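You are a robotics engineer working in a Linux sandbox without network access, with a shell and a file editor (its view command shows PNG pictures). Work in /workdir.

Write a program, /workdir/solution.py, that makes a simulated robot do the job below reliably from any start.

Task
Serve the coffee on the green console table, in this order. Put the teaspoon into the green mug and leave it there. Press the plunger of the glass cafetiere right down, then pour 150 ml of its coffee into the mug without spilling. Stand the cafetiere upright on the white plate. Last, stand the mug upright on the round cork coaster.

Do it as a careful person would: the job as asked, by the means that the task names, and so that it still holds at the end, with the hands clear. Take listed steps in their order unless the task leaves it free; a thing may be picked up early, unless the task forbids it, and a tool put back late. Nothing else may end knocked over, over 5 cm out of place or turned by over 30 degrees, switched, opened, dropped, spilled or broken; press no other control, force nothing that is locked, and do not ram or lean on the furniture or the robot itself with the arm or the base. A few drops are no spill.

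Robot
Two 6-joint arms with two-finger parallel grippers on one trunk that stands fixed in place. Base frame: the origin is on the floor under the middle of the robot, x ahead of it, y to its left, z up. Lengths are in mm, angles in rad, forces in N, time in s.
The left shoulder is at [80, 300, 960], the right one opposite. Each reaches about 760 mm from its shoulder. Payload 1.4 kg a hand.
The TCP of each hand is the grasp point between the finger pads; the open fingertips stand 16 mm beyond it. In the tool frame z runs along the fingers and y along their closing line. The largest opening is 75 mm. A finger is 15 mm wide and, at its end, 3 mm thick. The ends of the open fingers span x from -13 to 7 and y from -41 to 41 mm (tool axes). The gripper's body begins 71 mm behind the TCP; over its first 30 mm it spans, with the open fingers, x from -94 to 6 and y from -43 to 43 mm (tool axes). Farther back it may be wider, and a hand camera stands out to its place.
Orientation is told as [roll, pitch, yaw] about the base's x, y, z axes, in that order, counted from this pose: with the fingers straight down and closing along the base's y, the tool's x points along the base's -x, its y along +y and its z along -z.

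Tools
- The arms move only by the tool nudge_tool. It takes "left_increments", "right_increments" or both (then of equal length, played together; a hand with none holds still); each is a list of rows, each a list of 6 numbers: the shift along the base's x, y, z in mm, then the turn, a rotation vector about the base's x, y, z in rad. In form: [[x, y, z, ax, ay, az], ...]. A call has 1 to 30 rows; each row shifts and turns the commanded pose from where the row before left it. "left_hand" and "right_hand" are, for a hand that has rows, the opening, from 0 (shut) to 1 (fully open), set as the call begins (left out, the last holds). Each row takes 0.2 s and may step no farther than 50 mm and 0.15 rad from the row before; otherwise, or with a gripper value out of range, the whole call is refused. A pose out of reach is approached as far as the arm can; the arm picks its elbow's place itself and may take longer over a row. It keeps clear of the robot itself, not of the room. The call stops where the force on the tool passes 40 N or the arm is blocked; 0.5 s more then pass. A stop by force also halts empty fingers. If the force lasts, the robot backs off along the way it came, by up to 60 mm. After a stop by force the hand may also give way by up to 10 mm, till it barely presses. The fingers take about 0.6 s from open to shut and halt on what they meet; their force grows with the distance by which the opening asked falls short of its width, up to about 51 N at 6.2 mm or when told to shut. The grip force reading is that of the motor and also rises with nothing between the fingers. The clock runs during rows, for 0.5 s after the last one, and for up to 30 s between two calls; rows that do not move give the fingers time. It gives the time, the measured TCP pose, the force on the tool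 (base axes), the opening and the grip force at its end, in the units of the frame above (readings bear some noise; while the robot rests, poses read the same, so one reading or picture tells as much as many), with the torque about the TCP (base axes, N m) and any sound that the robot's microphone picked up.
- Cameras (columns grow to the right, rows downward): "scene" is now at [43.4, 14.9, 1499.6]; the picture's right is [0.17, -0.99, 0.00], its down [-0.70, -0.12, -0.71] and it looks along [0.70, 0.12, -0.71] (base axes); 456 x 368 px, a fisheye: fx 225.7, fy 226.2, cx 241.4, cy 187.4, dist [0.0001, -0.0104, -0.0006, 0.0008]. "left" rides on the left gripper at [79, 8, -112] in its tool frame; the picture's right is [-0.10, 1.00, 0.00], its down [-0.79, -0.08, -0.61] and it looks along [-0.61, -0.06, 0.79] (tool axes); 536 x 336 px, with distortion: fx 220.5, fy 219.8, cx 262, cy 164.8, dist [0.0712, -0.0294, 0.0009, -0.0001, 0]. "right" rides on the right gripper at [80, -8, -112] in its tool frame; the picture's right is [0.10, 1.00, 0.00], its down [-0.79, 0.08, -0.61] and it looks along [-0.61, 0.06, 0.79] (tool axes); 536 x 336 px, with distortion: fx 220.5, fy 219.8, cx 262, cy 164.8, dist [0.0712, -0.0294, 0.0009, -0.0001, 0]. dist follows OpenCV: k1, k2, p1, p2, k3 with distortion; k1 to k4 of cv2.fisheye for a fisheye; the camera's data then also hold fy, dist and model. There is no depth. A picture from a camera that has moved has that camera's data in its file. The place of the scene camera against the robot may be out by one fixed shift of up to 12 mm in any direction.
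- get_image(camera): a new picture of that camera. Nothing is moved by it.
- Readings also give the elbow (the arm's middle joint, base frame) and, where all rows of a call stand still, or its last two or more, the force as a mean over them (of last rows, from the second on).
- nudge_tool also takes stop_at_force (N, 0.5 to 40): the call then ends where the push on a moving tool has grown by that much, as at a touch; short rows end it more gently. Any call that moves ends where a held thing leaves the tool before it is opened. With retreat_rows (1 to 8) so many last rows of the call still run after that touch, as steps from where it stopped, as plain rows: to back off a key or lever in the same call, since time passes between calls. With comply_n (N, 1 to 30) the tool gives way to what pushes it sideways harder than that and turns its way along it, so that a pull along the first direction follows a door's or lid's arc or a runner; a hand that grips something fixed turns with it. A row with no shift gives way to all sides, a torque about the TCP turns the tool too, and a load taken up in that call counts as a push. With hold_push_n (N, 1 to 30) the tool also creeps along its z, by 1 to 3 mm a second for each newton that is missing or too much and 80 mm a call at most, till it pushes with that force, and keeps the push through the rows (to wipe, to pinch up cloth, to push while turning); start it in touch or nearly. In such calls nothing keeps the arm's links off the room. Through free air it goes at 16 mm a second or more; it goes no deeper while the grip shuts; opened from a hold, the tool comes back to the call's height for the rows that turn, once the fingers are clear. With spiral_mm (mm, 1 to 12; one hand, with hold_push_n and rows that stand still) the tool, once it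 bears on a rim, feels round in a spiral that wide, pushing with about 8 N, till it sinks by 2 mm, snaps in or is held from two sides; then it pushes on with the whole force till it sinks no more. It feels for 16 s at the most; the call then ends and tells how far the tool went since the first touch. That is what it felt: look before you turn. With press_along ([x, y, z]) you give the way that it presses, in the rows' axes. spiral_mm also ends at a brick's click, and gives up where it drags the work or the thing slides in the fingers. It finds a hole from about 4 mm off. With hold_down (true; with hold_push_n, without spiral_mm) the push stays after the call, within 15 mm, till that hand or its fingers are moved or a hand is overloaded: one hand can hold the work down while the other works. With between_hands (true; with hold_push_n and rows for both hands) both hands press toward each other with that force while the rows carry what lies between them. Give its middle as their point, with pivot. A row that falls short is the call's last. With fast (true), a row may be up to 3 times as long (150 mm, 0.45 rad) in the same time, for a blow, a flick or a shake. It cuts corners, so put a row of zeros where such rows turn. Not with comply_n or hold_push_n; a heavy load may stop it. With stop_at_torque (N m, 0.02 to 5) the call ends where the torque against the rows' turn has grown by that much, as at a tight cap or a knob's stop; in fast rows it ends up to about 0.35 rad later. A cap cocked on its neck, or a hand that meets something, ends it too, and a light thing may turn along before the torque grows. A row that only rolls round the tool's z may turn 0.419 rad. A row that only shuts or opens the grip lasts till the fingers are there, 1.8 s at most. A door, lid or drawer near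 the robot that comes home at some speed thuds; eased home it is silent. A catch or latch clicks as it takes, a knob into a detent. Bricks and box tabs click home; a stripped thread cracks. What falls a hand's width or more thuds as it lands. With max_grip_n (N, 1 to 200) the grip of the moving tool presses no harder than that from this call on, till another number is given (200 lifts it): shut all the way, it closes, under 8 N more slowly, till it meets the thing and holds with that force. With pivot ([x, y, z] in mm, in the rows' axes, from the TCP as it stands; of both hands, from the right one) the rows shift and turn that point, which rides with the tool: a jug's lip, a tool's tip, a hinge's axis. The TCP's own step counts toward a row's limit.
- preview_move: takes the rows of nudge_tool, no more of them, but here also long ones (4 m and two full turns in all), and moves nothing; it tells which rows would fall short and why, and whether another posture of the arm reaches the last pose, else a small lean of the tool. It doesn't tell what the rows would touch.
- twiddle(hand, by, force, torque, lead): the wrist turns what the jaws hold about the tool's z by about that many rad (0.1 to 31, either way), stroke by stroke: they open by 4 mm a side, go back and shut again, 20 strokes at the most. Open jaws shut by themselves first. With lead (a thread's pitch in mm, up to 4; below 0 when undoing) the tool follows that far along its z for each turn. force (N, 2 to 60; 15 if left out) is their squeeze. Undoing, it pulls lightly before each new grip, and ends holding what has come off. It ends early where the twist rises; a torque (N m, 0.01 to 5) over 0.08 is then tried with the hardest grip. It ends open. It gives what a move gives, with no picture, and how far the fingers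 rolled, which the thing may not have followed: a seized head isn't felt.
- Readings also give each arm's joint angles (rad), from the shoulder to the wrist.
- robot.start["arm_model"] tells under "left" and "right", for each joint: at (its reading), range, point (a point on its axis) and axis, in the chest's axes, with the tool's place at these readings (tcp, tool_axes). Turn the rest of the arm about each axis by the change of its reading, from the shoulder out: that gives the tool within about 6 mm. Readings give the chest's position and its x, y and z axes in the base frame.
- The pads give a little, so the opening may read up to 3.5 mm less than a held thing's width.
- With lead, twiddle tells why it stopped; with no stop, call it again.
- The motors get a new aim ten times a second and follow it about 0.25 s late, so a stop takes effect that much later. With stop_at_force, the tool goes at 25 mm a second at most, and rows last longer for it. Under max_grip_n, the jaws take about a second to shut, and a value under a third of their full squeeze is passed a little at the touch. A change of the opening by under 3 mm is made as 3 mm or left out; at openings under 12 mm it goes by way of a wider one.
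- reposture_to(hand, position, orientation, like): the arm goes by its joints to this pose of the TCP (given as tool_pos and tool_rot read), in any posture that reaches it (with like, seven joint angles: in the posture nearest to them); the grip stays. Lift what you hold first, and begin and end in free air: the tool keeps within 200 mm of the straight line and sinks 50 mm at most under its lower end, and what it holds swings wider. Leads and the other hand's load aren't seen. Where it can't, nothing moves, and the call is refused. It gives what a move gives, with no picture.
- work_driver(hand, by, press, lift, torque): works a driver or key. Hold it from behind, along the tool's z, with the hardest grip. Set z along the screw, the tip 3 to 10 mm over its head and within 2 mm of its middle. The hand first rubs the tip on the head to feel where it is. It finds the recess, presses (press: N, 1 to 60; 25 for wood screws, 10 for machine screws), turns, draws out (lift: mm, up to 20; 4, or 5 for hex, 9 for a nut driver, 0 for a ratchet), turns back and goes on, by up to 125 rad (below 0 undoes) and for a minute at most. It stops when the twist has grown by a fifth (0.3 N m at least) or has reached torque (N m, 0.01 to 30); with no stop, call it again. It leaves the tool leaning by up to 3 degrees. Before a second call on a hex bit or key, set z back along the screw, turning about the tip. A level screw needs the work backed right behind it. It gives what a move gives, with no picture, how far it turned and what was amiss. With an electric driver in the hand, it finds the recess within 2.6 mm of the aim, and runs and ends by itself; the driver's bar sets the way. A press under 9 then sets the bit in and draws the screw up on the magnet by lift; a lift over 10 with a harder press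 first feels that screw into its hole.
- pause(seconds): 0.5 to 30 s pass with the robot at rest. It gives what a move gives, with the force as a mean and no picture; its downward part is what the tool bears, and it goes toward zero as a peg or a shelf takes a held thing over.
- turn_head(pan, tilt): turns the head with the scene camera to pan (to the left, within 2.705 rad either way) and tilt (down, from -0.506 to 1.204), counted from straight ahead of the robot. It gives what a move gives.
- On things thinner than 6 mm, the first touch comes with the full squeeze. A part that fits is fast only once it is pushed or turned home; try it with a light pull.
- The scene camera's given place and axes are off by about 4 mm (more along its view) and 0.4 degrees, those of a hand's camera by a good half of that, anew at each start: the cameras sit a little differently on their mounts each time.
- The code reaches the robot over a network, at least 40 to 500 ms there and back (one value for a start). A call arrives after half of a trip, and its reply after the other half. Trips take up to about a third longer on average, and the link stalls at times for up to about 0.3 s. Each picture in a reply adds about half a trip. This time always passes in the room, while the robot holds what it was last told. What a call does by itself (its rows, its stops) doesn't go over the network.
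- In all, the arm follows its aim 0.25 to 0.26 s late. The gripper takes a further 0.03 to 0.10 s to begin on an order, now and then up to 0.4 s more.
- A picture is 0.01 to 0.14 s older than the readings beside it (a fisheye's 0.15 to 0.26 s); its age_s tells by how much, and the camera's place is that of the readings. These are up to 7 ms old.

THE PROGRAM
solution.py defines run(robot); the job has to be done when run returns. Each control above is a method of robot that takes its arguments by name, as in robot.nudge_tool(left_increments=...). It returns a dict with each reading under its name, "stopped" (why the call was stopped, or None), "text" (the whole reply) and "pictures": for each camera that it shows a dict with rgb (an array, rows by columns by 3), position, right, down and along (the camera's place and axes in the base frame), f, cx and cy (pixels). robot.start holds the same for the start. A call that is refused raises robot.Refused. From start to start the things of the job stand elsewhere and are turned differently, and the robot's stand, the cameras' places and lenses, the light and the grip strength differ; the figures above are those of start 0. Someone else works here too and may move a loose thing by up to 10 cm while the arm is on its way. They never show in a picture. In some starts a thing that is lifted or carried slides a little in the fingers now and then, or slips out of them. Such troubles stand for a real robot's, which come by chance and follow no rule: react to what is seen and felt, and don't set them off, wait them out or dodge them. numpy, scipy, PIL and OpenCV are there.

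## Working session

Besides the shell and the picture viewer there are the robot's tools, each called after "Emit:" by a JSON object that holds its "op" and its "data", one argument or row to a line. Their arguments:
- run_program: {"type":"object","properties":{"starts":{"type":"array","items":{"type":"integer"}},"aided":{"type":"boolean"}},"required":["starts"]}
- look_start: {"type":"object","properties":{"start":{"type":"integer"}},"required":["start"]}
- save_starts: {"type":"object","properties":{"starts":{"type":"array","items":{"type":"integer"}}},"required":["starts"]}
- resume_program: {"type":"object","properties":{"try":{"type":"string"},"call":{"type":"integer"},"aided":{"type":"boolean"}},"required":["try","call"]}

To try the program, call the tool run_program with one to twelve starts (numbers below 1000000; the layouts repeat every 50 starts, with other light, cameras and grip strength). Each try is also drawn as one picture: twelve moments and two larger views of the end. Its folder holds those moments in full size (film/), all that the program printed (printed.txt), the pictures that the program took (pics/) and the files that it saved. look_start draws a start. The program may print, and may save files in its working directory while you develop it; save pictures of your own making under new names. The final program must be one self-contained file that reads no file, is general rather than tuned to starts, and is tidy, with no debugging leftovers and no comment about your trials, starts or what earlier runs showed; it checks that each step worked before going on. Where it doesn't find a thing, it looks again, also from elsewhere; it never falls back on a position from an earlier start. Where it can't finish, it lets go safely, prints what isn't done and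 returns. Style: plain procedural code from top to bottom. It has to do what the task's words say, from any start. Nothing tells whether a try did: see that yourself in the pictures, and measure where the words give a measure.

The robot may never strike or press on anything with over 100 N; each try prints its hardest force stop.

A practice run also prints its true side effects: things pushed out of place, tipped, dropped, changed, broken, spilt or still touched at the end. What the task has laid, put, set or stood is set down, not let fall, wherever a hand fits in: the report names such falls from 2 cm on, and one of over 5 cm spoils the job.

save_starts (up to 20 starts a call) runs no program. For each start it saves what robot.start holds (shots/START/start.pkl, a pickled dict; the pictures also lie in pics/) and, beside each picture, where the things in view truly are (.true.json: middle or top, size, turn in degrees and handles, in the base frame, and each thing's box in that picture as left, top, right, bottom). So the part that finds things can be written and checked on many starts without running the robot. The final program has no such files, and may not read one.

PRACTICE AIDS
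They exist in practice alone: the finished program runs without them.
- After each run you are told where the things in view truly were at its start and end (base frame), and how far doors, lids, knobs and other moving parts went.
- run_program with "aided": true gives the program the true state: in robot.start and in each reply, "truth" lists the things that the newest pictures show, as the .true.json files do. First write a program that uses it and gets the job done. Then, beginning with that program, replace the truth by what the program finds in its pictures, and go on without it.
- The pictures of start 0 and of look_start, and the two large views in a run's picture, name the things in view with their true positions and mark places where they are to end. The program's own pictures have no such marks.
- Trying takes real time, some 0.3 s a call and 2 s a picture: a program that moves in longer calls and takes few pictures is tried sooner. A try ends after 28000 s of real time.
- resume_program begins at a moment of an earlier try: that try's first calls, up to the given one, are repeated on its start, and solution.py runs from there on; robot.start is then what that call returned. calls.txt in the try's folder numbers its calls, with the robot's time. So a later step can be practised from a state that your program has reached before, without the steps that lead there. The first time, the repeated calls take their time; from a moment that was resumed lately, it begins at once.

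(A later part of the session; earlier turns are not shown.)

```bash
cd /workdir; cat src/p1.py src/p2.py
```

```text
"""Serve coffee: spoon into the mug, press the plunger, pour 150 ml, cafetiere onto the plate, mug onto the coaster.

Lengths are in mm and angles in rad. A pose is a pair (position, rotation matrix) in the base frame.
"""
from itertools import product
from types import SimpleNamespace

import cv2
import numpy as np
from scipy.ndimage import map_coordinates
from scipy.spatial.transform import Rotation

DEG = np.pi / 180
EX, EY, UP = np.eye(3)
TABLE = 912.0
SIDE = {"left": 1.0, "right": -1.0}


# ---------------------------------------------------------------- geometry

def length(v):
    return np.linalg.norm(v, axis=-1)


def unit(v):
    return v / (length(v)[..., None] + 1e-9)


def ramp(x, zero, one):
    return np.clip((x - zero) / (one - zero), 0, 1)


def wrap(angle):
    return (angle + np.pi) % (2 * np.pi) - np.pi


def toward(angle):
    """Level unit vectors with these bearings."""
    return np.stack([np.cos(angle), np.sin(angle), np.zeros_like(angle)], -1)


def bearing(v):
    return np.arctan2(v[..., 1], v[..., 0])


def spin(vector):
    """Rotation matrix of a rotation vector."""
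    return cv2.Rodrigues(np.asarray(vector, float))[0]


def turn_between(a, b):
    return Rotation.from_matrix(b @ a.T).as_rotvec()


def yawed(points, angle):
    """Points turned about the vertical; the angles broadcast against them."""
    c, s = np.cos(angle), np.sin(angle)
    x, y, z = np.moveaxis(points, -1, 0)
    return np.stack(np.broadcast_arrays(c * x - s * y, s * x + c * y, z), -1)


def aim(heading, pitch, roll=0.0):
    """Tool axes for fingers that point along a bearing, pitched down from level; unrolled, the camera is below."""
    return spin(UP * heading) @ spin(EY * (np.pi / 2 + pitch)) @ spin(UP * roll)


def compose(a, b):
    return a[0] + a[1] @ b[0], a[1] @ b[1]


def inverse(a):
    return -a[0] @ a[1], a[1].T


def shifted(pose, shift):
    return pose[0] + shift, pose[1]


def between_poses(a, b, share):
    return a[0] + (b[0] - a[0]) * share, spin(turn_between(a[1], b[1]) * share) @ a[1]


def line(a, b, step=30.0, turn=0.12):
    """Poses on the straight way from a (left out) to b."""
    n = int(max(1, np.ceil(length(b[0] - a[0]) / step), np.ceil(length(turn_between(a[1], b[1])) / turn)))
    return [between_poses(a, b, share) for share in np.arange(1, n + 1) / n]


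# ---------------------------------------------------------------- the arms

UPPER_ARM, FOREARM, WRIST_LINK, ELBOW_BEND = 264.0, 252.3, 74.0, 0.2401
WRIST_TO_TCP = np.array([44.0, 0.0, 166.3])
JOINT_LOW = np.array([-1.7, -1.4, 0.75, -1.5, -1.5, -2.0])
JOINT_HIGH = np.array([1.7, 1.6, 2.9, 1.5, 1.5, 2.0])
LEEWAY = np.array([0.1, 0.1, 0.35, 0.03, 0.03, 0.05])         # of the commands beyond that range
STIFFNESS = np.array([80.0, 80.0, 80.0, 10.0, 10.0, 10.0])      # N m per rad
FRICTION = np.array([0.25, 0.45, 0.55, 0.5, 0.4, 0.35]) * DEG    # by how much a moving joint trails,
LOAD_FRICTION = 0.04                                             # and its share of what a load bends it


def shoulder(hand):
    return np.array([60.0, 300.0 * SIDE[hand], 960.0])


def skeleton(hand, q):
    """A point on each joint's axis, the axes, and the tool pose."""
    ahead, across = toward(q[0]), toward(q[0] + np.pi / 2)
    slopes = np.array([q[1], q[1] + q[2] - ELBOW_BEND, q[1] + q[2] + q[3]])
    links = np.outer(np.sin(slopes), ahead) + np.outer(np.cos(slopes), UP)
    points = shoulder(hand) + np.cumsum([0 * UP, 20 * ahead, UPPER_ARM * links[0], FOREARM * links[1],
                                         WRIST_LINK * links[2], 0 * UP], 0)
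    wrist = spin(UP * q[0]) @ spin(EY * slopes[2])
    tool = wrist @ spin(EX * q[4]) @ spin(UP * q[5])
    axes = np.array([UP, across, across, across, wrist[:, 0], tool[:, 2]])
    return points, axes, (points[5] + tool @ WRIST_TO_TCP, tool)


def tool_pose(hand, q):
    return skeleton(hand, q)[2]


def joints_for(hand, pose):
    """Joint angles for a tool pose; out of reach, the elbow comes out straight, which is beyond its range."""
    wrist = pose[0] - pose[1] @ WRIST_TO_TCP - shoulder(hand)
    swing = bearing(wrist)
    m = spin(-UP * swing) @ pose[1]
    slope = np.arctan2(m[0, 2], m[2, 2]) % (2 * np.pi)
    out = np.hypot(wrist[0], wrist[1]) - 20 - WRIST_LINK * np.sin(slope)
    up = wrist[2] - WRIST_LINK * np.cos(slope)
    bend = np.arccos(np.clip((out ** 2 + up ** 2 - UPPER_ARM ** 2 - FOREARM ** 2) / (2 * UPPER_ARM * FOREARM), -1, 1))
    lift = np.arctan2(out, up) - np.arctan2(FOREARM * np.sin(bend), UPPER_ARM + FOREARM * np.cos(bend))
    return np.array([swing, lift, bend + ELBOW_BEND, slope - lift - bend - ELBOW_BEND,
                     -np.arcsin(np.clip(m[1, 2], -1, 1)), np.arctan2(m[1, 0], m[1, 1])])


def joint_margin(q):
    return min(np.min(q - JOINT_LOW), np.min(JOINT_HIGH - q))


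def read_pose(reading, hand):
    rotation = Rotation.from_euler("xyz", reading[hand + "_tool_rot"]).as_matrix() @ np.diag([-1.0, 1.0, -1.0])
    return np.array(reading[hand + "_tool_pos"], float), rotation


def sag(hand, q, weight, centre):
    """How far the command must lead each joint to bear a weight (N) at a point of the tool frame."""
    points, axes, (tcp, tool) = skeleton(hand, q)
    return weight * np.cross(axes, tcp + tool @ centre - points)[:, 2] / 1000 / STIFFNESS


def hand_balls(gap):
    """Balls (x, y, z, radius) in the tool frame that cover the fingers, the gripper and its camera."""
    finger = [(1, 2, 11, 5), (-1, 4, -2, 8), (-5, 7, -18, 12), (-8, 12, -38, 15), (-12, 16, -56, 19),
              (-28, 7, -22, 10), (-44, 10, -42, 15), (-50, 14, -58, 18), (-78, 10, -60, 15)]
    fingers = [(x, side * (gap / 2 + y), z, r) for side in (-1, 1) for x, y, z, r in finger]
    body = [(x, y, -86, 22) for x in (-14, -44, -74) for y in (-28, 0, 28)]
    return np.array(fingers + body + [(-44, 0, -125, 34), (20, 0, -125, 14), (50, 0, -125, 12), (84, 0, -124, 19)])


def arm_balls(hand, q, gap):
    """Balls (x, y, z, radius) in the base frame that cover an arm, from the fingertips to the shoulder."""
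    points, axes, (tcp, tool) = skeleton(hand, q)
    balls = hand_balls(gap)
    balls[:, :3] = tcp + balls[:, :3] @ tool.T
    slope = q[1] + q[2] + np.pi / 2
    crook = points[2] - 60 * (toward(q[0]) * np.sin(slope) + UP * np.cos(slope))
    links = [(points[4] - 60 * axes[4], points[4], 3, 40), (points[4], points[3], 3, 42),
             (points[3], crook, 7, 42), (crook, points[2], 2, 55), (points[2], points[1], 6, 45)]
    return np.vstack([balls] + [np.c_[np.linspace(a, b, n), np.full(n, r)] for a, b, n, r in links])


# ---------------------------------------------------------------- outlines of the things
# A thing's frame has its origin on the table; x points to the handle of the mug or the cafetiere, and along the
# spoon to the tip of its bowl. An outline is a table with a row for each edge point: place, tangent, the side from
# which it can be seen, distance from that place to the silhouette, the shade inside, and whether yaw leaves it alone.

GREEN, WHITE, CORK, STEEL, BLACK, DARK, WOOD, LIGHT = range(8)
KNOB_UP, KNOB_DOWN = 327.0, 209.0
BODY = {"mug": (43.0, 100.0), "pot": (47.0, 185.0)}     # radius and height of what hides other things
MUG_WALL = np.array([(40.5, 9), (42, 30), (42.3, 60), (43, 98)])
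MUG_HANDLE = [(48, 86), (60, 85), (72, 78), (77, 62), (75, 45), (65, 32), (48, 28)]
POT_HANDLE = [(55, 137), (80, 138), (90, 134), (95, 122), (95, 55), (92, 45), (84, 39), (55, 30)]
SPOON_STEM = np.array([(-116, 1.5, 4.5), (-92, 2, 4.5), (-68, 6, 3.5), (-48, 11, 2.8), (-30, 13, 2.5)])


def resample(points, n):
    points = np.array(points, float)
    along = np.r_[0, np.cumsum(length(np.diff(points, axis=0)))]
    return np.stack([np.interp(np.linspace(0, along[-1], n), along, column) for column in points.T], 1)


def upright(profile):
    """Points (x, z) of a profile as points of the plane y = 0."""
    return np.outer(profile[:, 0], EX) + np.outer(profile[:, 1], UP)


def edge(points, shade, radius=0.0, facing=0.0, is_round=False, tangent=None):
    """Outline rows for a curve that runs anticlockwise round its shade, as the viewer sees it."""
    rows = np.zeros((len(points), 12))
    rows[:, :3], rows[:, 6:9], rows[:, 9], rows[:, 10], rows[:, 11] = points, facing, radius, shade, is_round
    rows[:, 3:6] = unit(np.gradient(points, axis=0)) if tangent is None else tangent
    return rows


def tube(points, shade, radius, **kind):
    tangent = unit(np.gradient(points, axis=0))
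    return np.vstack([edge(points, shade, radius, tangent=side * tangent, **kind) for side in (1, -1)])


def circle(radius, height, shade, n, outward=0.0, sense=1):
    """A level circle, seen from outside (outward 1), from across the middle (-1) or from anywhere (0)."""
    spokes = toward(np.arange(n) * 2 * np.pi / n)
    return edge(radius * spokes + height * UP, shade, facing=outward * spokes, is_round=True,
                tangent=sense * np.cross(UP, spokes))


def knob_outline(height, n=8):
    angles = np.arange(n) * 2 * np.pi / n
    return np.vstack([edge(np.tile(height * UP, (n, 1)), BLACK, 12.0, is_round=True,
                           tangent=np.outer(np.cos(angles), UP) + np.outer(np.sin(angles), across))
                      for across in (EX, EY)])


def rim_outline(n):
    return np.vstack([circle(40.3, 99.7, GREEN, n, 1, -1), circle(40, 98, LIGHT, n, -1)])


def mug_outline():
    wall = resample(MUG_WALL, 10)
    return np.vstack([tube(wall[:, 1:] * UP, GREEN, wall[:, 0], is_round=True), circle(36.5, 1, GREEN, 16, 1),
                      rim_outline(32), tube(upright(resample(MUG_HANDLE, 12)), GREEN, 5.0)])


def pot_outline(knob):
    heights = np.outer([35, 44, 53, 62], UP)
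    parts = [knob_outline(knob), circle(49, 178, STEEL, 16, -1), tube(upright(resample(POT_HANDLE, 22)), DARK, 5.7),
             tube(np.outer([168, 174, 180], UP), STEEL, 49.0, is_round=True), tube(heights, BLACK, 43.0, is_round=True)]
    for middle in np.arange(4) * np.pi / 2:         # the coffee shows between the four steel straps
        spokes = toward(middle + np.linspace(-30, 30, 5) * DEG)
        parts.append(edge(47 * spokes + 29 * UP, BLACK, facing=spokes, is_round=True))
        for side in (-1, 1):
            spoke = toward(middle + side * 37.5 * DEG)
            parts.append(edge(48 * spoke + heights, BLACK, facing=spoke, tangent=side * UP))
    return np.vstack(parts)


def spoon_outline():
    stem = resample(SPOON_STEM, 12)
    bowl = toward(np.linspace(-145, 145, 13) * DEG) * [21, 14, 0] + 8 * UP
    end = edge(np.array([(-118, 2, 1.5), (-118, 0, 1.5), (-118, -2, 1.5)]), STEEL)
    return np.vstack([tube(upright(stem), STEEL, stem[:, 2]), edge(bowl, STEEL, is_round=True), end])


def outline(s, name):
    if name == "pot":
        return pot_outline(s.knob)
    return {"mug": mug_outline, "spoon": spoon_outline, "plate": lambda: circle(99, 19, WHITE, 40),
            "coaster": lambda: circle(50, 3, CORK, 28)}[name]()


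def behind_cylinder(points, eye, radius, height):
    """Whether an upright cylinder at the origin stands between points and the eye."""
    ray = eye - points
    t = np.clip(-np.sum(points[..., :2] * ray[..., :2], -1) / np.sum(ray[..., :2] ** 2, -1), 0, 1)
    nearest = points + t[..., None] * ray
    depth = np.sqrt(np.maximum(radius ** 2 - np.sum(nearest[..., :2] ** 2, -1), 0))
    return (t > 0) & (depth > 0) & (nearest[..., 2] - depth * ray[..., 2] / length(ray[..., :2]) < height)


def silhouette(rows, eye, name):
    """Edge points of an outline as seen from the eye (in the thing's frame), their outward normals, and which show."""
    sight = eye - rows[:, :3]
    tangent, radius = rows[:, 3:6], rows[:, 9:10]
    square = sight - tangent * np.sum(sight * tangent, -1, keepdims=True)
    near = np.clip(radius / length(square)[..., None], 0, 0.95)
    normal = unit(np.cross(tangent, sight)) * np.sqrt(1 - near ** 2) + unit(square) * near
    points = rows[:, :3] + radius * normal
    shows = np.sum(unit(sight) * rows[:, 6:9], -1) >= 0.25 * length(rows[:, 6:9])
    if name in BODY:
        sticks_out = length(rows[:, :2]) > BODY[name][0] + 4
        shows &= ~(sticks_out & behind_cylinder(points, eye, *BODY[name]))
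    return points, normal, shows


# ---------------------------------------------------------------- pictures
# One Kalman filter holds what is uncertain: the joints' offsets, the cameras' mounts and the places of the things.

SLOT = {"left": slice(0, 6), "right": slice(6, 12), "left camera": slice(12, 18), "right camera": slice(18, 24),
        "scene camera": slice(24, 30), "mug": slice(30, 33), "pot": slice(33, 36), "spoon": slice(36, 39),
        "plate": slice(39, 42), "coaster": slice(42, 45)}
THINGS = ("mug", "pot", "plate", "coaster", "spoon")
SPREAD = np.r_[[2 * DEG] * 12, ([1.5] * 3 + [0.2 * DEG] * 3) * 2, [7.0] * 3, [0.3 * DEG] * 3,
               [6.0, 6.0, 8 * DEG] * 5]
DRIFT = np.r_[[0.2 * DEG] * 12, [0.0] * 12, [0.5] * 3, [0.0] * 3, [0.4, 0.4, 0.5 * DEG] * 5]     # from picture to picture
OUTLINE_SLACK = np.array([0.9, 0.9, 0.7])       # in pixels: how far a whole outline may seem shifted or swollen
ENOUGH_SUPPORT = {"mug": 0.3, "pot": 0.17, "plate": 0.4, "coaster": 0.25, "spoon": 0.3}


def forget(s, name):
    """Make a part of the estimate as uncertain as it was at first."""
    s.cov[SLOT[name], :] = s.cov[:, SLOT[name]] = 0
    doubt(s, name, SPREAD[SLOT[name]])


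def doubt(s, name, spread):
    """Add to the uncertainty of a part of the estimate."""
    s.cov = s.cov.copy()
    s.cov[SLOT[name], SLOT[name]] += np.diag(np.square(spread))


def place(s, name):
    return np.r_[s.x[SLOT[name]][:2], s.base[name]]


def yaw(s, name):
    return wrap(s.x[SLOT[name]][2])


def true_joints(s, hand):
    return joints_for(hand, read_pose(s.reading, hand)) + s.x[SLOT[hand]]


def camera_as_read(picture):
    return np.array(picture["position"], float), np.array([picture[k] for k in ("right", "down", "along")], float).T


def camera_pose(view, x):
    mount = x[SLOT[view.name + " camera"]]
    if view.name == "scene":
        return view.mount[0] + mount[:3], spin(mount[3:]) @ view.mount[1]
    tool = tool_pose(view.name, view.joints + x[SLOT[view.name]])
    return compose(tool, (view.mount[0] + mount[:3], spin(mount[3:]) @ view.mount[1]))


def project(view, camera, points):
    """Pixels of points; those that the lens cannot show land far outside the picture."""
    x, y, z = np.moveaxis((points - camera[0]) @ camera[1], -1, 0)
    lens, k, r = view.picture, view.picture["dist"], np.hypot(x, y) + 1e-9
    angle = np.arctan2(r, z)
    if lens["model"] == "fisheye":
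        scale = angle * np.polyval([k[3], k[2], k[1], k[0], 1], angle ** 2) / r
    else:
        t = np.tan(np.minimum(angle, 1.45))
        scale = t * np.polyval([k[4], k[1], k[0], 1], np.minimum(t * t, 2.4)) / r
    return np.stack([lens["cx"] + lens["f"] * x * scale, lens["cy"] + lens["fy"] * y * scale], -1)


def shade_maps(rgb):
    """How much each pixel looks like each shade, after balancing the picture on its bright grey parts."""
    image = cv2.GaussianBlur(np.float32(rgb), (0, 0), 0.7)
    pixels = image[::4, ::4].reshape(-1, 3)
    grey = pixels[(pixels.max(1) < 1.6 * pixels.min(1)) & (pixels.max(1) < 245) & (pixels.min(1) > 70)]
    white = np.median(grey[grey[:, 1] >= np.median(grey[:, 1])], 0) if len(grey) > 200 else [162, 150, 142]
    r, g, b = np.moveaxis(image / np.float32(white), -1, 0)
    red, yellow, bright = (r - g) / (r + g + 0.07), (g - b) / (g + b + 0.07), np.maximum(r, g)
    green = ramp(yellow - red, 0.08, 0.36)
    return np.stack([green, ramp(b, 0.35, 1.2), ramp(g, 0.38, 0.58) * ramp(yellow, 0.04, 0.12) * ramp(red, 0.0, 0.06),
                     ramp(red, 0.23, 0.05) * ramp(bright, 0.1, 0.3) * (1 - green), ramp(bright, 0.7, 0.15) * (1 - green),
                     ramp(bright, 0.9, 0.3) * ramp(red, 0.25, 0.08) * (1 - green), ramp(red, 0.12, 0.19),
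                     np.log(bright + 0.03)])


def robot_mask(s, view):
    """The pixels that the robot itself covers."""
    camera, mask = camera_pose(view, s.x), np.zeros(view.picture["rgb"].shape[:2], np.uint8)
    ring = toward(np.arange(10) * np.pi / 5)
    for hand in SIDE:
        gap, shapes = s.reading[hand + "_finger_gap"], []
        if hand == view.name:
            shapes.append(np.array(list(product((8, -94), (-45, 45), (-70, -100)))))
            finger = np.array([(7, 0, 16), (7, 3, 16), (-5, 3, 16), (7, 7, -8), (7, 0, -70), (7, 12, -30),
                               (-60, 0, -40), (-60, 14, -40), (7, 12, -70)]) + gap / 2 * EY
            root = np.array([(7, 12, -30), (7, 32, -58), (7, 32, -72), (7, 0, -72), (-50, 20, -50)]) + gap / 2 * EY
            shapes += [part * [1, side, 1] for part in (finger, root) for side in (-1, 1)]
            outlines = [project(view, view.mount, shape) for shape in shapes]
        else:
            balls = arm_balls(hand, true_joints(s, hand), gap)
            outlines = []
            for ball in balls[unit(balls[:, :3] - camera[0]) @ camera[1][:, 2] > 0.3]:
                sight = unit(ball[:3] - camera[0])
                across = unit(np.cross(sight, camera[1][:, 0]))
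                outlines.append(project(view, camera, ball[:3] + (ball[3] + 6) * ring @ [across, np.cross(sight, across), sight]))
        for points in outlines:
            cv2.fillConvexPoly(mask, cv2.convexHull(np.int32(np.round(points))), 1)
    return cv2.dilate(mask, np.ones((7, 7), np.uint8)) > 0


def make_view(s, name, picture):
    view = SimpleNamespace(name=name, picture=picture, mount=camera_as_read(picture), shades=shade_maps(picture["rgb"]))
    if name != "scene":
        view.joints = joints_for(name, compose(view.mount, inverse(s.mount[name])))
        view.mount = s.mount[name]
    view.shades[:, robot_mask(s, view)] = np.nan
    return view


def sample(view, shade, pixels):
    """Shade values at pixels; NaN outside the picture and on the robot."""
    where = np.broadcast_arrays(shade, pixels[..., 1], pixels[..., 0])
    return map_coordinates(view.shades, where, order=1, cval=np.nan)


def hidden_by_others(s, name, points, eye):
    hidden = np.zeros(points.shape[:-1], bool)
    for other in BODY:
        if other != name and other in s.known:
            hidden |= behind_cylinder(points - place(s, other), eye - place(s, other), *BODY[other])
    return hidden


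def contrasts(s, view, name, rows, spots):
    """For each spot (x, y, yaw) and outline row: the shade inside less that outside; NaN where it cannot be seen."""
    camera = camera_pose(view, s.x)
    origin, angle = np.c_[spots[:, :2], np.full(len(spots), s.base[name])][:, None], spots[:, 2:]
    points, normal, shows = silhouette(rows, yawed(camera[0] - origin, -angle), name)
    points, normal = origin + yawed(points, angle), yawed(normal, angle)
    step = np.clip(length(points - camera[0]) / 160, 2.5, 5.0)[..., None]
    depth = np.where(rows[:, 9:10] > 0, np.minimum(step, rows[:, 9:10]), step)
    inside, outside = (sample(view, rows[:, 10], project(view, camera, points + d * normal)) for d in (-depth, step))
    return np.where(shows & ~hidden_by_others(s, name, points, camera[0]), inside - outside, np.nan)


def scores(s, views, name, rows, spots):
    """The evidence for a thing at each spot: edges that show count for it, edges that are missing against it."""
    parts = np.array_split(spots, 1 + len(spots) // 2000)
    return sum(np.concatenate([np.nansum(contrasts(s, view, name, rows, part) - 0.15, 1) for part in parts])
               for view in views)


def support(s, views, name, spot):
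    """The mean contrast of a thing's outline at a spot; it is low as well where little of it can be seen."""
    rows = outline(s, name)
    found = np.hstack([contrasts(s, view, name, rows, spot[None]) for view in views])
    return np.nansum(found) / max(np.isfinite(found).sum(), 0.25 * len(rows))


def search(s, views, name, middle, reach):
    """The best spot (x, y, yaw) for a thing within reach (along x and y) of a place."""
    rows = outline(s, name)
    xs, ys = (middle[i] + np.arange(-reach[i], reach[i] + 1, 5.0) for i in (0, 1))
    spots = np.array(list(product(xs, ys, [0.0])))
    spots = spots[np.argsort(-scores(s, views, name, rows[rows[:, 11] > 0][::2], spots))[:60]]
    if not rows[:, 11].all():
        spots = (spots[:, None] + np.outer(np.arange(-180, 180, 5) * DEG, UP)).reshape(-1, 3)
    best = spots[np.argmax(scores(s, views, name, rows, spots))]
    spots = best + np.array(list(product([-2.0, 0, 2], [-2.0, 0, 2], np.arange(-4, 5, 2) * DEG)))
    return spots[np.argmax(scores(s, views, name, rows, spots))]


def find_edges(view, shade, pixels, normal, reach):
    """How far along its normal each edge point finds the sharpest fall of its shade, and how sharp that is."""
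    offsets = np.arange(-reach - 2, reach + 2.01, 0.5)
    profile = sample(view, shade[:, None], pixels[:, None] + offsets[:, None] * normal[:, None])
    fall, offsets = np.nan_to_num(profile[:, :-6] - profile[:, 6:]), offsets[3:-3]
    best = np.argmax((fall * (1 - 0.3 * (offsets / (reach + 1)) ** 2))[:, 1:-1], 1) + 1
    before, peak, after = (fall[np.arange(len(best)), best + i] for i in (-1, 0, 1))
    between = np.clip((after - before) / np.maximum(2 * peak - before - after, 1e-3), -1, 1)
    return offsets[best] + 0.25 * between, np.clip(peak, 0, 1)


def expected_edges(s, view, outlines, layout, step):
    """Shades, pixels and normals of the outlines' edge points, the pixels' slopes along step, and whose they are.

    layout(step) gives the pose of the camera and the poses of the things; step counts in standard deviations.
    """
    (eye, _), poses = layout(step)
    tables = []
    for (name, rows), (origin, axes) in zip(outlines.items(), poses):
        points, normal, shows = silhouette(rows, (eye - origin) @ axes, name)
        shows &= ~hidden_by_others(s, name, origin + points @ axes.T, eye)
        tables.append(np.c_[points, points + 0.2 * normal, points + 0.2 * rows[:, 3:6], rows[:, 10]][shows])

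    def pixels_at(step, first=0):
        camera, poses = layout(step)
        return project(view, camera, np.vstack([origin + table[:, first:first + 3] @ axes.T
                                                for table, (origin, axes) in zip(tables, poses)]))

    pixels = pixels_at(step)
    normal = unit(pixels_at(step, 6) - pixels)[:, ::-1] * [1, -1]
    normal *= np.sign(np.sum((pixels_at(step, 3) - pixels) * normal, 1))[:, None]
    slopes = np.stack([(pixels_at(step + 0.01 * way) - pixels) * 100 for way in np.eye(len(step))], -1)
    owner = np.repeat(np.arange(len(tables)), [len(table) for table in tables])
    return np.vstack(tables)[:, 9], pixels, normal, slopes, owner


def rough_fit(view, shade, pixels, normal, slopes):
    """Search the ways in which the estimate moves the picture most; gives the best step, in standard deviations."""
    inside = np.isfinite(sample(view, shade, pixels))
    if inside.sum() < 10:
        return np.zeros(slopes.shape[-1])
    _, size, ways = np.linalg.svd(slopes[inside].reshape(-1, slopes.shape[-1]), full_matrices=False)
    size, ways, chance = size[:7] / np.sqrt(inside.sum()), ways[:7], np.random.default_rng(0)
    slopes, tries = slopes @ ways.T, int(np.clip(np.prod(np.maximum(size, 1)) * 8, 60, 4000))
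    steps = 1.3 * chance.normal(size=(tries, len(size)))
    for scatter in (5.0, 3.0, 2.0, 1.0, 0.0):
        moved = pixels + np.einsum("nij,kj->kni", slopes, steps)
        contrast = sample(view, shade, moved - 2.5 * normal) - sample(view, shade, moved + 2.5 * normal)
        best = steps[np.argsort(0.3 * length(steps) ** 2 - np.nansum(contrast, 1))[:tries // 40]]
        steps = np.vstack([best] + [best + chance.normal(size=best.shape) * np.minimum(0.7, 0.6 * scatter / size)
                                    for _ in range(24)])
    return best[0] @ ways


def fit(s, view, outlines, layout, n):
    """The step of n numbers that lays the outlines on a picture, its covariance, and the mean strength of the edges."""
    step = rough_fit(view, *expected_edges(s, view, outlines, layout, np.zeros(n))[:4])
    step = np.r_[step, np.zeros(3 * len(outlines))]
    for reach in (6, 4, 3, 2, 2):
        shade, pixels, normal, slopes, owner = expected_edges(s, view, outlines, layout, step[:n])
        miss, strength = find_edges(view, shade, pixels, normal, reach)
        slopes = np.einsum("ni,nij->nj", normal, slopes)
        miss = miss + slopes @ step[:n]
        slack = np.c_[normal, np.ones(len(normal))] * OUTLINE_SLACK
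        slopes = np.hstack([slopes] + [slack * (owner == i)[:, None] for i in range(len(outlines))])
        for _ in range(5):
            weight = 0.5 * strength ** 2 / (1 + ((miss - slopes @ step) / (0.4 * reach + 0.4)) ** 2) ** 2
            information = slopes.T @ (slopes * weight[:, None]) + np.eye(len(step))
            step = np.linalg.solve(information, slopes.T @ (weight * miss))
    return step[:n], np.linalg.inv(information)[:n, :n], strength.sum() / max(len(strength), 1)


def refine(s, view, names):
    """Update the estimate with what a picture shows of these things."""
    if not names:
        return
    drift = DRIFT.copy()
    for hand in SIDE:
        drift[SLOT[hand]] *= hand == view.name
    root = np.linalg.cholesky(s.cov + np.diag(drift ** 2 + 1e-12))

    def layout(step):
        x = s.x + root @ step
        return camera_pose(view, x), [(np.r_[x[SLOT[name]][:2], s.base[name]], spin(UP * x[SLOT[name]][2])) for name in names]

    step, cov, _ = fit(s, view, {name: outline(s, name) for name in names}, layout, len(s.x))
    s.x, s.cov = s.x + root @ step, root @ cov @ root.T


def find_part(s, view, name, rows, pose, spread):
    """The shift (of about this spread) that lays a part of a thing in this pose on a picture, and its edges' strength."""
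    camera = camera_pose(view, s.x)
    step, _, strength = fit(s, view, {name: rows}, lambda step: (camera, [shifted(pose, spread * step)]), 3)
    return spread * step, strength
```

```bash
cd /workdir; cat src/p3.py
```

```text
# ---------------------------------------------------------------- moving
# The joints are soft and read with an offset, so each command is the wanted pose plus leads for the offsets, the
# friction, the load, and a trim that is learnt from where the arm comes to rest.

NO_BALLS = np.zeros((0, 4))


def true_pose(s, hand):
    return tool_pose(hand, true_joints(s, hand))


def finger_gap(s, hand):
    return s.reading[hand + "_finger_gap"]


def follow(s, hand, poses, weights=None, **options):
    """Lead the tool through poses, bearing the given weight at each. Gives the reason if the arm was stopped."""
    arm, rows, anchor = s.arm[hand], [], true_joints(s, hand)
    for pose, weight in zip(poses, [arm.weight] * len(poses) if weights is None else weights):
        q = joints_for(hand, pose)
        moves = np.abs(q - anchor) > 0.12 * DEG
        arm.way, anchor = np.where(moves, np.sign(q - anchor), arm.way), np.where(moves, q, anchor)
        lead = sag(hand, q, weight, arm.centre)
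        q = q - s.x[SLOT[hand]] + arm.trim + lead + (FRICTION + LOAD_FRICTION * np.abs(lead)) * arm.way
        for command in line(arm.command, tool_pose(hand, np.clip(q, JOINT_LOW - LEEWAY, JOINT_HIGH + LEEWAY)), 49, 0.149):
            rows.append(np.r_[command[0] - arm.command[0], turn_between(arm.command[1], command[1])].tolist())
            arm.command = command
        arm.goal, arm.weight = pose, weight
    for first in range(0, len(rows), 30):
        s.reading = s.robot.nudge_tool(**{hand + "_increments": rows[first:first + 30]}, **options)
        if s.reading["stopped"]:
            arm.command, arm.goal = read_pose(s.reading, hand), true_pose(s, hand)
            arm.trim, arm.way = np.zeros(6), np.zeros(6)
            return s.reading["stopped"]
    return None


def slide(s, hand, goal, step=20.0, turn=0.1, **options):
    """Move the tool straight to a pose."""
    return follow(s, hand, line(s.arm[hand].goal, goal, step, turn), **options)


def pose_error(s, hand):
    """How far the tool is from its goal: mm, with a degree counting as two."""
    now, goal = true_pose(s, hand), s.arm[hand].goal
    return max(length(now[0] - goal[0]), 2 * length(turn_between(now[1], goal[1])) / DEG)


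def learn_trim(s, hand):
    """Learn from where the tool has come to rest, free of contact: first its load's weight, then the trim."""
    arm, q = s.arm[hand], true_joints(s, hand)
    miss = joints_for(hand, arm.goal) - q
    miss -= np.where(miss * arm.way < 0, np.clip(miss, -FRICTION, FRICTION), 0)     # turning back mends this much
    if arm.weight > 0:
        per_newton = sag(hand, q, 1.0, arm.centre) * np.sqrt(STIFFNESS)
        extra = np.clip(0.8 * per_newton @ (miss * np.sqrt(STIFFNESS)) / (per_newton @ per_newton), -1.5, 1.5)
        arm.weight, miss = arm.weight + extra, miss - sag(hand, q, extra, arm.centre)
    arm.trim = arm.trim + 0.7 * np.clip(miss, -0.05, 0.05)


def settle(s, hand, tolerance=2.5, tries=3):
    """Trim the command until the tool, free of contact, rests at its goal."""
    arm = s.arm[hand]
    for _ in range(tries):
        if pose_error(s, hand) < tolerance:
            break
        learn_trim(s, hand)
        follow(s, hand, [arm.goal])


def set_fingers(s, hand, gap):
    """Open the fingers to a gap in mm, or shut them with 0, and give the gap that they reach."""
    s.reading = s.robot.nudge_tool(**{hand + "_increments": [[0.0] * 6] * 3, hand + "_hand": gap / 75.0})
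    return finger_gap(s, hand)


def cylinders(name, spot, knob=KNOB_UP):
    """Upright cylinders (x, y, radius, top, bottom) that cover a thing standing at a spot (x, y, yaw)."""
    parts = {"mug": [(0, 43, 100, 0), (55, 10, 92, 22), (74, 10, 88, 30)], "plate": [(0, 100, 20, 0)],
             "pot": [(0, 52, 192, 0), (0, 58, 20, 0), (0, 13, knob + 12, 0), (62, 9, 144, 24), (78, 9, 144, 30),
                     (93, 9, 142, 34)], "coaster": [(0, 50, 6, 0)], "spoon": []}[name]
    return [(*(spot[:2] + out * toward(spot[2])[:2]), radius, TABLE + top, TABLE + bottom)
            for out, radius, top, bottom in parts]


def obstacles(s, ignore=(), spots=None):
    """Cylinders for the robot's trunk and the things; some of these may be taken to stand at other spots."""
    found = [(0.0, 0.0, 110.0, 1600.0, 0.0)]
    for name in sorted(s.known - set(ignore)):
        spot = (spots or {}).get(name, s.x[SLOT[name]])
        found += cylinders(name, spot, s.knob)
        if name == "mug" and s.lean is not None:
            found.append((*(spot[:2] + 40 * toward(spot[2] + s.lean)[:2]), 20.0, TABLE + 140, TABLE + 90))
    return np.array(found)


def room_beside(name, spot, lift, solids):
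    """The least gap between a thing, lifted so far at a spot, and the solids that it does not pass over."""
    own = np.array(cylinders(name, spot))[:, None]
    gaps = length(own[..., :2] - solids[:, :2]) - own[..., 2] - solids[:, 2]
    return np.min(np.where(own[..., 4] + lift > solids[:, 3] + 3, 500, gaps))


def room_around(balls, solids):
    """The least distance from balls to upright cylinders."""
    sideways = length(balls[:, None, :2] - solids[:, :2]) - solids[:, 2]
    above = balls[:, None, 2] - solids[:, 3]
    distance = np.hypot(np.maximum(sideways, 0), np.maximum(above, 0)) + np.minimum(np.maximum(sideways, above), 0)
    return np.min(distance - balls[:, 3:])


def room_between(a, b):
    return np.min(length(a[:, None, :3] - b[:, :3]) - a[:, 3:] - b[:, 3])


def other_hand(hand):
    return "right" if hand == "left" else "left"


def balls_now(s, hand):
    return arm_balls(hand, true_joints(s, hand), finger_gap(s, hand))


def clearance(hand, q, solids, other, gap, carried=NO_BALLS):
    """The least room between an arm, with what it carries, and the table, the solids and the other arm."""
    tcp, tool = tool_pose(hand, q)
    balls = np.vstack([arm_balls(hand, q, gap), np.c_[tcp + carried[:, :3] @ tool.T, carried[:, 3]]])
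    over_table = balls[(balls[:, 0] + balls[:, 3] > 300) & (balls[:, 3] > 10)]      # the fingertips may touch it
    return min(room_around(balls, solids), room_between(balls, other),
               np.min(over_table[:, 2] - over_table[:, 3] - TABLE, initial=500))


def travel(s, hand, goal, gap=None):
    """Go to a pose through free air, by way of raised and drawn-in poses where the direct way is not clear."""
    solids, other, carried = obstacles(s), balls_now(s, other_hand(hand)), s.arm[hand].balls
    start, width, s.arm[hand].trim = true_pose(s, hand), max(finger_gap(s, hand), gap or 0), np.zeros(6)
    ample, nearest = (25, min(start[0][0], goal[0][0]) - 20) if len(carried) else (45, 0)   # a load stays over the table

    def stopovers(pose):
        inward = unit((shoulder(hand) - pose[0]) * [1, 1, 0])
        poses = [shifted(pose, back * inward + rise * UP)
                 for back, rise in ((0, 0), (0, 60), (60, 30), (0, 130), (50, 130), (130, 60), (130, 180), (220, 120))]
        found = [joints_for(hand, pose) for pose in poses if pose[0][0] > nearest]
        return found[:1] + [q for q in found[1:] if joint_margin(q) > 0]

    def between(a, b):
        change = np.abs(b - a)
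        n = int(max(1, np.ceil(max(change[:3].sum() / 0.09, change[3:].sum() / 0.14))))
        return [a + (b - a) * t for t in np.arange(1, n + 1) / n]

    starts, ends = stopovers(start), stopovers(goal)
    at_ends = [clearance(hand, q[0], solids, other, width, carried) for q in (starts, ends)]
    best = (-np.inf, [])
    for a, b in sorted(product(range(len(starts)), range(len(ends))), key=sum):
        way = between(starts[0], starts[a]) * (a > 0) + between(starts[a], ends[b]) + between(ends[b], ends[0]) * (b > 0)
        steps = np.arange(1, len(way) + 1)
        wanted = np.minimum(ample, np.minimum(at_ends[0] - 4 + 6 * steps, at_ends[1] - 4 + 6 * (len(way) - steps)))
        spare = min(clearance(hand, q, solids, other, width, carried) - room for q, room in zip(way, wanted))
        if spare > best[0]:
            best = (spare, way)
        if spare > -3:
            break
    opening = {} if gap is None else {hand + "_hand": gap / 75.0}
    return follow(s, hand, [tool_pose(hand, q) for q in best[1]], **opening)


def rest_pose(hand):
    """Out of the scene camera's way, with the hand's camera facing the table."""
    return np.array([310.0, 410.0 * SIDE[hand], 1100.0]), aim(-25 * DEG * SIDE[hand], 38 * DEG)


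def peering_pose(hand):
    """Another place from which the hand's camera sees the table."""
    return np.array([320.0, 270.0 * SIDE[hand], 1170.0]), aim(-12 * DEG * SIDE[hand], 40 * DEG)


RESTING_ARM = {hand: arm_balls(hand, joints_for(hand, rest_pose(hand)), 0) for hand in SIDE}
```

```bash
cd /workdir; cat src/p4.py
```

```text
# ---------------------------------------------------------------- looking

CAMERAS = ("scene", "left", "right")
PLATE_FLOOR = 6.0


def take(s, camera):
    return make_view(s, camera, s.robot.get_image(camera=camera)["pictures"][camera])


def floor_at(s, spot):
    """The height of what a thing would stand on at a spot."""
    return TABLE + sum(top for name, radius, top in (("plate", 60, PLATE_FLOOR), ("coaster", 40, 6.0))
                       if name in s.known and length(spot[:2] - s.x[SLOT[name]][:2]) < radius)


def frame_at(s, spot, lift=0.0):
    return np.r_[spot[:2], floor_at(s, spot) + lift], spin(UP * spot[2])


def thing_pose(s, name):
    return place(s, name), spin(UP * yaw(s, name))


def locate(s, views, name):
    """Search the whole table for a thing."""
    s.known.discard(name)
    spot = search(s, views, name, (540, 0), (220, 540))
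    if support(s, views, name, spot) > ENOUGH_SUPPORT[name]:
        s.x[SLOT[name]], s.base[name] = spot, floor_at(s, spot) if name in BODY else TABLE
        s.known.add(name)
        forget(s, name)


def has_gone(s, views, name, share):
    """Whether these views show a thing's place, but only this share of the contrast that it had there before."""
    found = np.hstack([contrasts(s, view, name, outline(s, name), s.x[None, SLOT[name]]) for view in views])[0]
    before = np.hstack([s.seen[view.name, name] for view in views])
    shown = np.isfinite(found + before)
    return before[shown].sum() > 0.2 * np.nansum(s.seen["scene", name]) and found[shown].sum() < share * before[shown].sum()


def at_rest(s, hand):
    return length(true_pose(s, hand)[0] - rest_pose(hand)[0]) < 40


def rest(s, hand):
    if not at_rest(s, hand):
        travel(s, hand, rest_pose(hand), gap=0)


def survey(s):
    """With both hands out of the way, find the things that have been handled, have gone or are not known yet."""
    wanted = [name for name in THINGS if name != "spoon" or s.lean is None]
    for pan in (0.0, 0.25, -0.25):
        for hand in SIDE:
            if pan > 0:
                travel(s, hand, peering_pose(hand))
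            else:
                rest(s, hand)
        if pan != s.pan:
            s.reading, s.pan = s.robot.turn_head(pan=pan, tilt=0.8), pan
        s.views = views = [take(s, camera) for camera in CAMERAS]
        s.known -= s.handled
        s.known -= {name for name in s.known if pan == 0 and has_gone(s, views, name, 0.7)}
        s.handled, lost = set(), [name for name in wanted if name not in s.known]
        for name in lost:
            if name in ("mug", "plate", "coaster"):     # plain to see, so they can first set the cameras right
                locate(s, views[:1], name)
        cov = s.cov
        for view in views:
            refine(s, view, sorted(s.known))
        s.cov = cov                                     # the same pictures are used again, and count once
        for name in lost:
            if name in ("mug", "pot", "spoon") or name not in s.known:
                locate(s, views, name)
        for view in views + s.first_views:
            refine(s, view, sorted(s.known))
        s.first_views = []
        for view, name in product(views, s.known):
            s.seen[view.name, name] = contrasts(s, view, name, outline(s, name), s.x[None, SLOT[name]])[0]
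        if s.known.issuperset(wanted):
            break
    for hand in SIDE:
        rest(s, hand)
    return s.known.issuperset(THINGS[:4])


def undisturbed(s):
    """Whether the cameras that have not moved since the survey still show the things where they were."""
    views = [take(s, camera) for camera in CAMERAS if camera == "scene" or at_rest(s, camera)]
    return not any(has_gone(s, views, name, 0.4) for name in sorted(s.known))


def has_moved(s, name):
    """Whether a thing clearly shows better somewhere near its place than there; if so, that becomes its place."""
    views, old = [take(s, camera) for camera in CAMERAS], s.x[SLOT[name]].copy()
    new = search(s, views, name, old, (115, 115))
    before, now = scores(s, views, name, outline(s, name), np.array([old, new]))
    if length((new - old)[:2]) < 15 or now < before + 3 or support(s, views, name, new) < ENOUGH_SUPPORT[name]:
        return False
    s.x[SLOT[name]] = new
    forget(s, name)
    return True


def measure(s, view, name):
    """Set the estimate by a close picture of a thing. False if that does not show it where it was."""
    before = s.x, s.cov
    for joints, strictness in ((0.4 * DEG, 1.0), (1.8 * DEG, 1.4)):
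        doubt(s, view.name, [joints] * 6)
        doubt(s, name, [2.5, 2.5, 3 * DEG])
        refine(s, view, sorted(s.known))
        if support(s, [view], name, s.x[SLOT[name]]) > strictness * ENOUGH_SUPPORT[name]:
            return True
        s.x, s.cov = before
    s.handled.add(name)
    return False


def bare_table(s, middle, radius):
    """Whether the last survey showed bare wood round a place, as far as the things let it be seen."""
    camera = camera_pose(s.views[0], s.x)
    points = np.r_[middle[:2], TABLE] + np.vstack([r * radius * toward(np.arange(12) * np.pi / 6) for r in (0.5, 1.0)])
    wood = sample(s.views[0], WOOD, project(s.views[0], camera, points))
    return np.mean(np.nan_to_num(wood) + hidden_by_others(s, None, points, camera[0]) > 0.5) > 0.85


def ease(hand, poses, solids, gap, room=15.0, load=(0.0, UP), other=None):
    """1 if the arm takes all these poses with joint range and room to spare, falling to 0 where either runs out."""
    joints = [joints_for(hand, pose) for pose in poses]
    spare = min(joint_margin(q) for q in joints) / 0.2
    if spare > 0 and load[0]:
        spare = min(spare, 0.5 + min(joint_margin(q + sag(hand, q, *load)) for q in joints) / 0.1)
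    if spare <= 0:
        return spare
    other = RESTING_ARM[other_hand(hand)] if other is None else other
    return min(1.0, spare, min(clearance(hand, q, solids, other, gap) for q in joints) / room)


def close_in(s, hand, name, grip, standoffs, gap):
    """Come up to a grip (in the thing's frame), measuring the thing from each standoff (a shift of that grip)."""
    for i, shift in enumerate(standoffs):
        pose = compose(thing_pose(s, name), shifted(grip, shift))
        stopped = slide(s, hand, pose, 15) if i else travel(s, hand, pose, gap)
        if stopped or not undisturbed(s) or not measure(s, take(s, hand), name):
            return False
    return True


def let_go(s, hand, gap, retreat):
    """Open the fingers and draw the hand back by a shift in the tool's axes."""
    arm = s.arm[hand]
    s.handled |= {s.held} - {None}
    s.held, arm.balls = None, NO_BALLS
    follow(s, hand, [arm.goal], [0.0])
    set_fingers(s, hand, gap)
    slide(s, hand, shifted(arm.goal, arm.goal[1] @ retreat), 15)


# ---------------------------------------------------------------- looking into the mug

MUG_FLOOR, MUG_BORE = 8.0, 38.8


def peeping_pose(s, best_sight, other=None):
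    """A pose in which the left hand, rolled on its side, has its camera look into the mug along about this bearing."""
    mug, solids, best = place(s, "mug"), obstacles(s), (-np.inf, None)
    for sight, out, pitch in product(np.arange(-70, 21, 10) * DEG, (125, 145, 170), np.array([36, 24, 12]) * DEG):
        axes = aim(sight - 31 * DEG, pitch, -np.pi / 2)
        pose = mug - out * toward(sight) + (65 + 1.6 * out) * UP - axes @ s.mount["left"][0], axes
        merit = 3 * ease("left", [pose], solids, 0, 30, other=other) - abs(sight - best_sight) - out / 100 + 2 * pitch
        if merit > best[0]:
            best = (merit, pose)
    return best[1]


def mug_in_view(s, view):
    """The mug's origin as its rim shows in a close picture; None if that does not show."""
    shift, strength = find_part(s, view, "mug", rim_outline(48), thing_pose(s, "mug"), 4.0)
    return place(s, "mug") + shift if strength > 0.33 else None


def light_in_mug(s, view, mug, points):
    """The brightness at points in or over the mug (from its origin); NaN where its wall hides them."""
    camera = camera_pose(view, s.x)
    eye = camera[0] - mug
    at_rim = points + (eye - points) * np.maximum(100 - points[..., 2:], 0) / (eye[2] - points[..., 2:])
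    shows = (points[..., 2] > 100) | (length(at_rim[..., :2]) < 38)
    return np.where(shows, sample(view, LIGHT, project(view, camera, mug + points)), np.nan)


def spoon_lean(s, view, mug):
    """The bearing at which the spoon's stem, a pale or dark streak, rests on the rim; None if there is no such streak."""
    leans, skews = np.arange(-180, 180, 3) * DEG, np.arange(-60, 61, 12) * DEG
    top, foot = (38 * toward(leans) + 103 * UP)[:, None, None], (-26 * toward(leans[:, None] + skews) + 10 * UP)[:, :, None]
    points = foot + (top - foot) * np.linspace(0.5, 1.17, 24)[:, None]
    across = np.cross(unit(top - foot), unit(camera_pose(view, s.x)[0] - mug - points))
    light = np.stack([light_in_mug(s, view, mug, points + d * unit(across)) for d in (-7.5, -2, 0, 2, 7.5)])
    stem, beside = light[1:4].mean(0), light[[0, 4]]
    streak = np.clip(np.maximum(stem - beside.max(0), beside.min(0) - stem), -0.1, 0.3) * length(across)
    score = np.nan_to_num(streak).mean(2).max(1)
    return leans[np.argmax(score)] if score.max() > 0.13 else None


def coffee_in_mug(s, view, mug):
    """The ml in the mug, by the height at which its far inner wall turns from dark to pale."""
    heights = np.arange(MUG_FLOOR - 4, 85, 0.5)
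    spokes = toward(bearing(mug - camera_pose(view, s.x)[0]) + np.linspace(-45, 45, 31) * DEG)
    light = np.ma.masked_invalid(light_in_mug(s, view, mug, MUG_BORE * spokes + heights[:, None, None] * UP))
    rises, shade = light[12:] - light[:-12], np.ma.median(light, 1).filled(0)
    rise = np.ma.median(rises, 1).filled(0) * (rises.count(1) > 10)
    peak = np.argmax(rise * (shade[:-12] < shade[-1] - 0.6))
    if rise[peak] < 0.3:
        return 0.0
    near = np.maximum(rise - 0.7 * rise[peak], 0) * (np.abs(np.arange(len(rise)) - peak) < 10)
    return np.pi * MUG_BORE ** 2 * (near @ heights[6:-6] / near.sum() - MUG_FLOOR) / 1000


def peep(s, sight, other=None):
    """Look into the mug and note how full it is and how the spoon leans. Whether the mug shows."""
    if travel(s, "left", peeping_pose(s, sight, other), 0):
        return False
    view = take(s, "left")
    mug = mug_in_view(s, view) if measure(s, view, "mug") else None
    if mug is None:
        return False
    lean, s.poured = spoon_lean(s, view, mug), coffee_in_mug(s, view, mug)
    if lean is not None:
        s.lean = lean - yaw(s, "mug")
    return True


# ---------------------------------------------------------------- the spoon

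SPOON_GAP, DIP_DEPTH = 26.0, 112.0
SPOON_TIP = np.array([22.0, 0.0, 9.0])


def spoon_grip(flip, slant, cant):
    """A pinch on the stem; unflipped, the bowl is on the side of the hand's camera."""
    axes = spin(EX * cant) @ spin(EY * slant) @ spin(EX * np.pi) @ spin(UP * np.pi * flip)
    pinch = (-86 + 0.8 * abs(cant) / DEG) * EX + 5 * abs(np.sin(slant)) * UP        # the stem arches up to the bowl
    return pinch - axes @ [1, 0, 16], axes


def spoon_standoff(grip):
    return 30 * grip[1][:, 0] - 35 * grip[1][:, 2] + 15 * UP


def pinch_ease(hand, frame, grip, solids):
    return ease(hand, [compose(frame, shifted(grip, shift)) for shift in (0 * UP, spoon_standoff(grip))], solids, SPOON_GAP)


def spoon_picks(s):
    """The (cost, hand, grip) that can take the spoon, the handiest first."""
    solids, frame, found = obstacles(s), thing_pose(s, "spoon"), []
    for hand, flip, slant, cant in product(SIDE, (0, 1), range(-40, 41, 10), range(-24, 25, 6)):
        grip = spoon_grip(flip, slant * DEG, cant * DEG)
        spare = pinch_ease(hand, frame, grip, solids)
        if spare > 0.15:
            found.append(((slant / 45) ** 2 + (cant / 16) ** 2 + 1 - spare, hand, grip))
    return sorted(found, key=lambda pick: pick[0])


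def spoon_dip(s, hand, grip):
    """(cost, pose): the tool pose that stands the spoon in the mug, leaning away from the robot or to its left."""
    mug, balls, best = place(s, "mug"), hand_balls(SPOON_GAP), (np.inf, None)
    solids, rim = obstacles(s, ["mug"]), np.array(cylinders("mug", s.x[SLOT["mug"]]))
    for lean, tilt, twirl in product(range(-60, 121, 15), (18, 11), range(0, 360, 15)):
        axes = spin(UP * lean * DEG) @ spin(EY * (90 + tilt) * DEG) @ spin(EX * twirl * DEG)
        tcp, tool = compose((mug - 10 * toward(lean * DEG) + 12 * UP - axes @ SPOON_TIP, axes), grip)
        cost = ((lean - 15) / 70) ** 2 + (18 - tilt) / 14
        if cost > best[0] or joint_margin(joints_for(hand, (tcp, tool))) < 0:
            continue
        lift = max(0, 3 - room_around(np.c_[tcp + balls[:, :3] @ tool.T, balls[:, 3]], rim))
        pose, cost = (tcp + lift * UP, tool), cost + (lift / 8) ** 2
        if lift < 14 and cost < best[0]:
            spare = ease(hand, [pose, shifted(pose, DIP_DEPTH * UP)], solids, SPOON_GAP)
            if spare > 0.15 and cost + 2 * (1 - spare) < best[0]:
                best = (cost + 2 * (1 - spare), pose)
    return best


def best_pick(s, picks):
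    """(cost, hand, grip) of the pick after which the spoon goes into the mug most easily."""
    best = (np.inf, None, None)
    for cost, hand, grip in picks:
        if cost < best[0]:
            best = min(best, (cost + spoon_dip(s, hand, grip)[0], hand, grip), key=lambda plan: plan[0])
    return best


def best_relay(s, picks):
    """(hand, grip, frame): by which of these picks and where to lay the spoon, so that it is easy to take for the mug."""
    solids, now, spots = obstacles(s), s.x[SLOT["spoon"]], []
    plain_grip = spoon_grip(0, 0.0, 0.0)
    dippers = [hand for hand in SIDE if spoon_dip(s, hand, plain_grip)[0] < np.inf] or list(SIDE)
    for x, y, angle in product(range(390, 661, 30), range(-300, 401, 35), np.arange(-180, 180, 20) * DEG):
        frame = (np.array([x, y, TABLE]), spin(UP * angle))
        along = frame[0] + np.outer([10, -30, -70, -110], frame[1][:, 0])
        if room_around(np.c_[along, [30] * 4], solids) > 0:
            outlook = max(pinch_ease(hand, frame, plain_grip, solids) for hand in dippers)
            spots.append((length(frame[0][:2] - now[:2]) / 300 + abs(wrap(angle - now[2])) / 5 - 2 * outlook, frame, along))
    best = (np.inf, None)
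    for cost, frame, along in sorted(spots, key=lambda entry: entry[0]):
        if picks and cost + picks[0][0] < best[0] and all(bare_table(s, point - 20 * EX, 40) for point in along):
            for own, hand, grip in picks[:60]:
                if cost + own < best[0] and pinch_ease(hand, frame, grip, solids) > 0.3:
                    best = (cost + own, (hand, grip, frame))
    return best[1]


def holds_spoon(s, hand):
    if finger_gap(s, hand) > 0.5:
        return True
    let_go(s, hand, SPOON_GAP, -40 * UP)
    return False


def pick_spoon(s, hand, grip):
    """Pinch the stem with the fingertips on the table and lift it a little."""
    if not close_in(s, hand, "spoon", grip, [spoon_standoff(grip)], SPOON_GAP):
        return False
    pose = compose(thing_pose(s, "spoon"), grip)
    slide(s, hand, shifted(pose, 16 * UP), 15)
    settle(s, hand)
    slide(s, hand, shifted(pose, -10 * UP), 5)
    set_fingers(s, hand, 0)
    slide(s, hand, shifted(pose, 25 * UP), 10)
    s.known.discard("spoon")
    along = np.outer([-110, -50, -25, 0], EX) + 7 * UP
    s.held, s.arm[hand].balls = "spoon", np.c_[(along - grip[0]) @ grip[1], [8, 10, 10, 22]]
    return holds_spoon(s, hand)


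def lay_spoon(s, hand, grip, frame):
    pose = compose(frame, grip)
    travel(s, hand, shifted(pose, 30 * UP))
    if holds_spoon(s, hand):
        slide(s, hand, shifted(pose, -3 * UP), 8)
        let_go(s, hand, SPOON_GAP, -50 * UP)


def dip_spoon(s, hand, grip):
    """Stand the spoon that the hand holds in the mug; if the hand cannot get there, lay the spoon down again."""
    for _ in range(3):
        pose = spoon_dip(s, hand, grip)[1]
        if pose is None:
            break
        stopped = travel(s, hand, shifted(pose, DIP_DEPTH * UP))
        if not holds_spoon(s, hand):
            return
        if not (has_moved(s, "mug") or stopped):
            slide(s, hand, pose, 12)
            settle(s, hand, 4)
            let_go(s, hand, SPOON_GAP, 15 * pose[1][2] - 70 * UP)
            return
    lay_spoon(s, *(best_relay(s, [(0.0, hand, grip)]) or (hand, grip, thing_pose(s, "spoon"))))


def spoon_into_mug(s):
    """One attempt at standing the spoon in the mug, or at laying it so that the next attempt can."""
    if "spoon" in s.known:
        picks = spoon_picks(s)
        cost, hand, grip = best_pick(s, picks)
        relay = best_relay(s, picks) if cost > 3.7 + 1.5 * s.relays else None
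        if relay:
            if pick_spoon(s, *relay[:2]):
                s.relays += 1
                lay_spoon(s, *relay)
            return False
        if cost == np.inf or not pick_spoon(s, hand, grip):
            return False
        dip_spoon(s, hand, grip)
        rest(s, "right")
    return any(peep(s, sight) and s.lean is not None for sight in (-20 * DEG, -60 * DEG))
```

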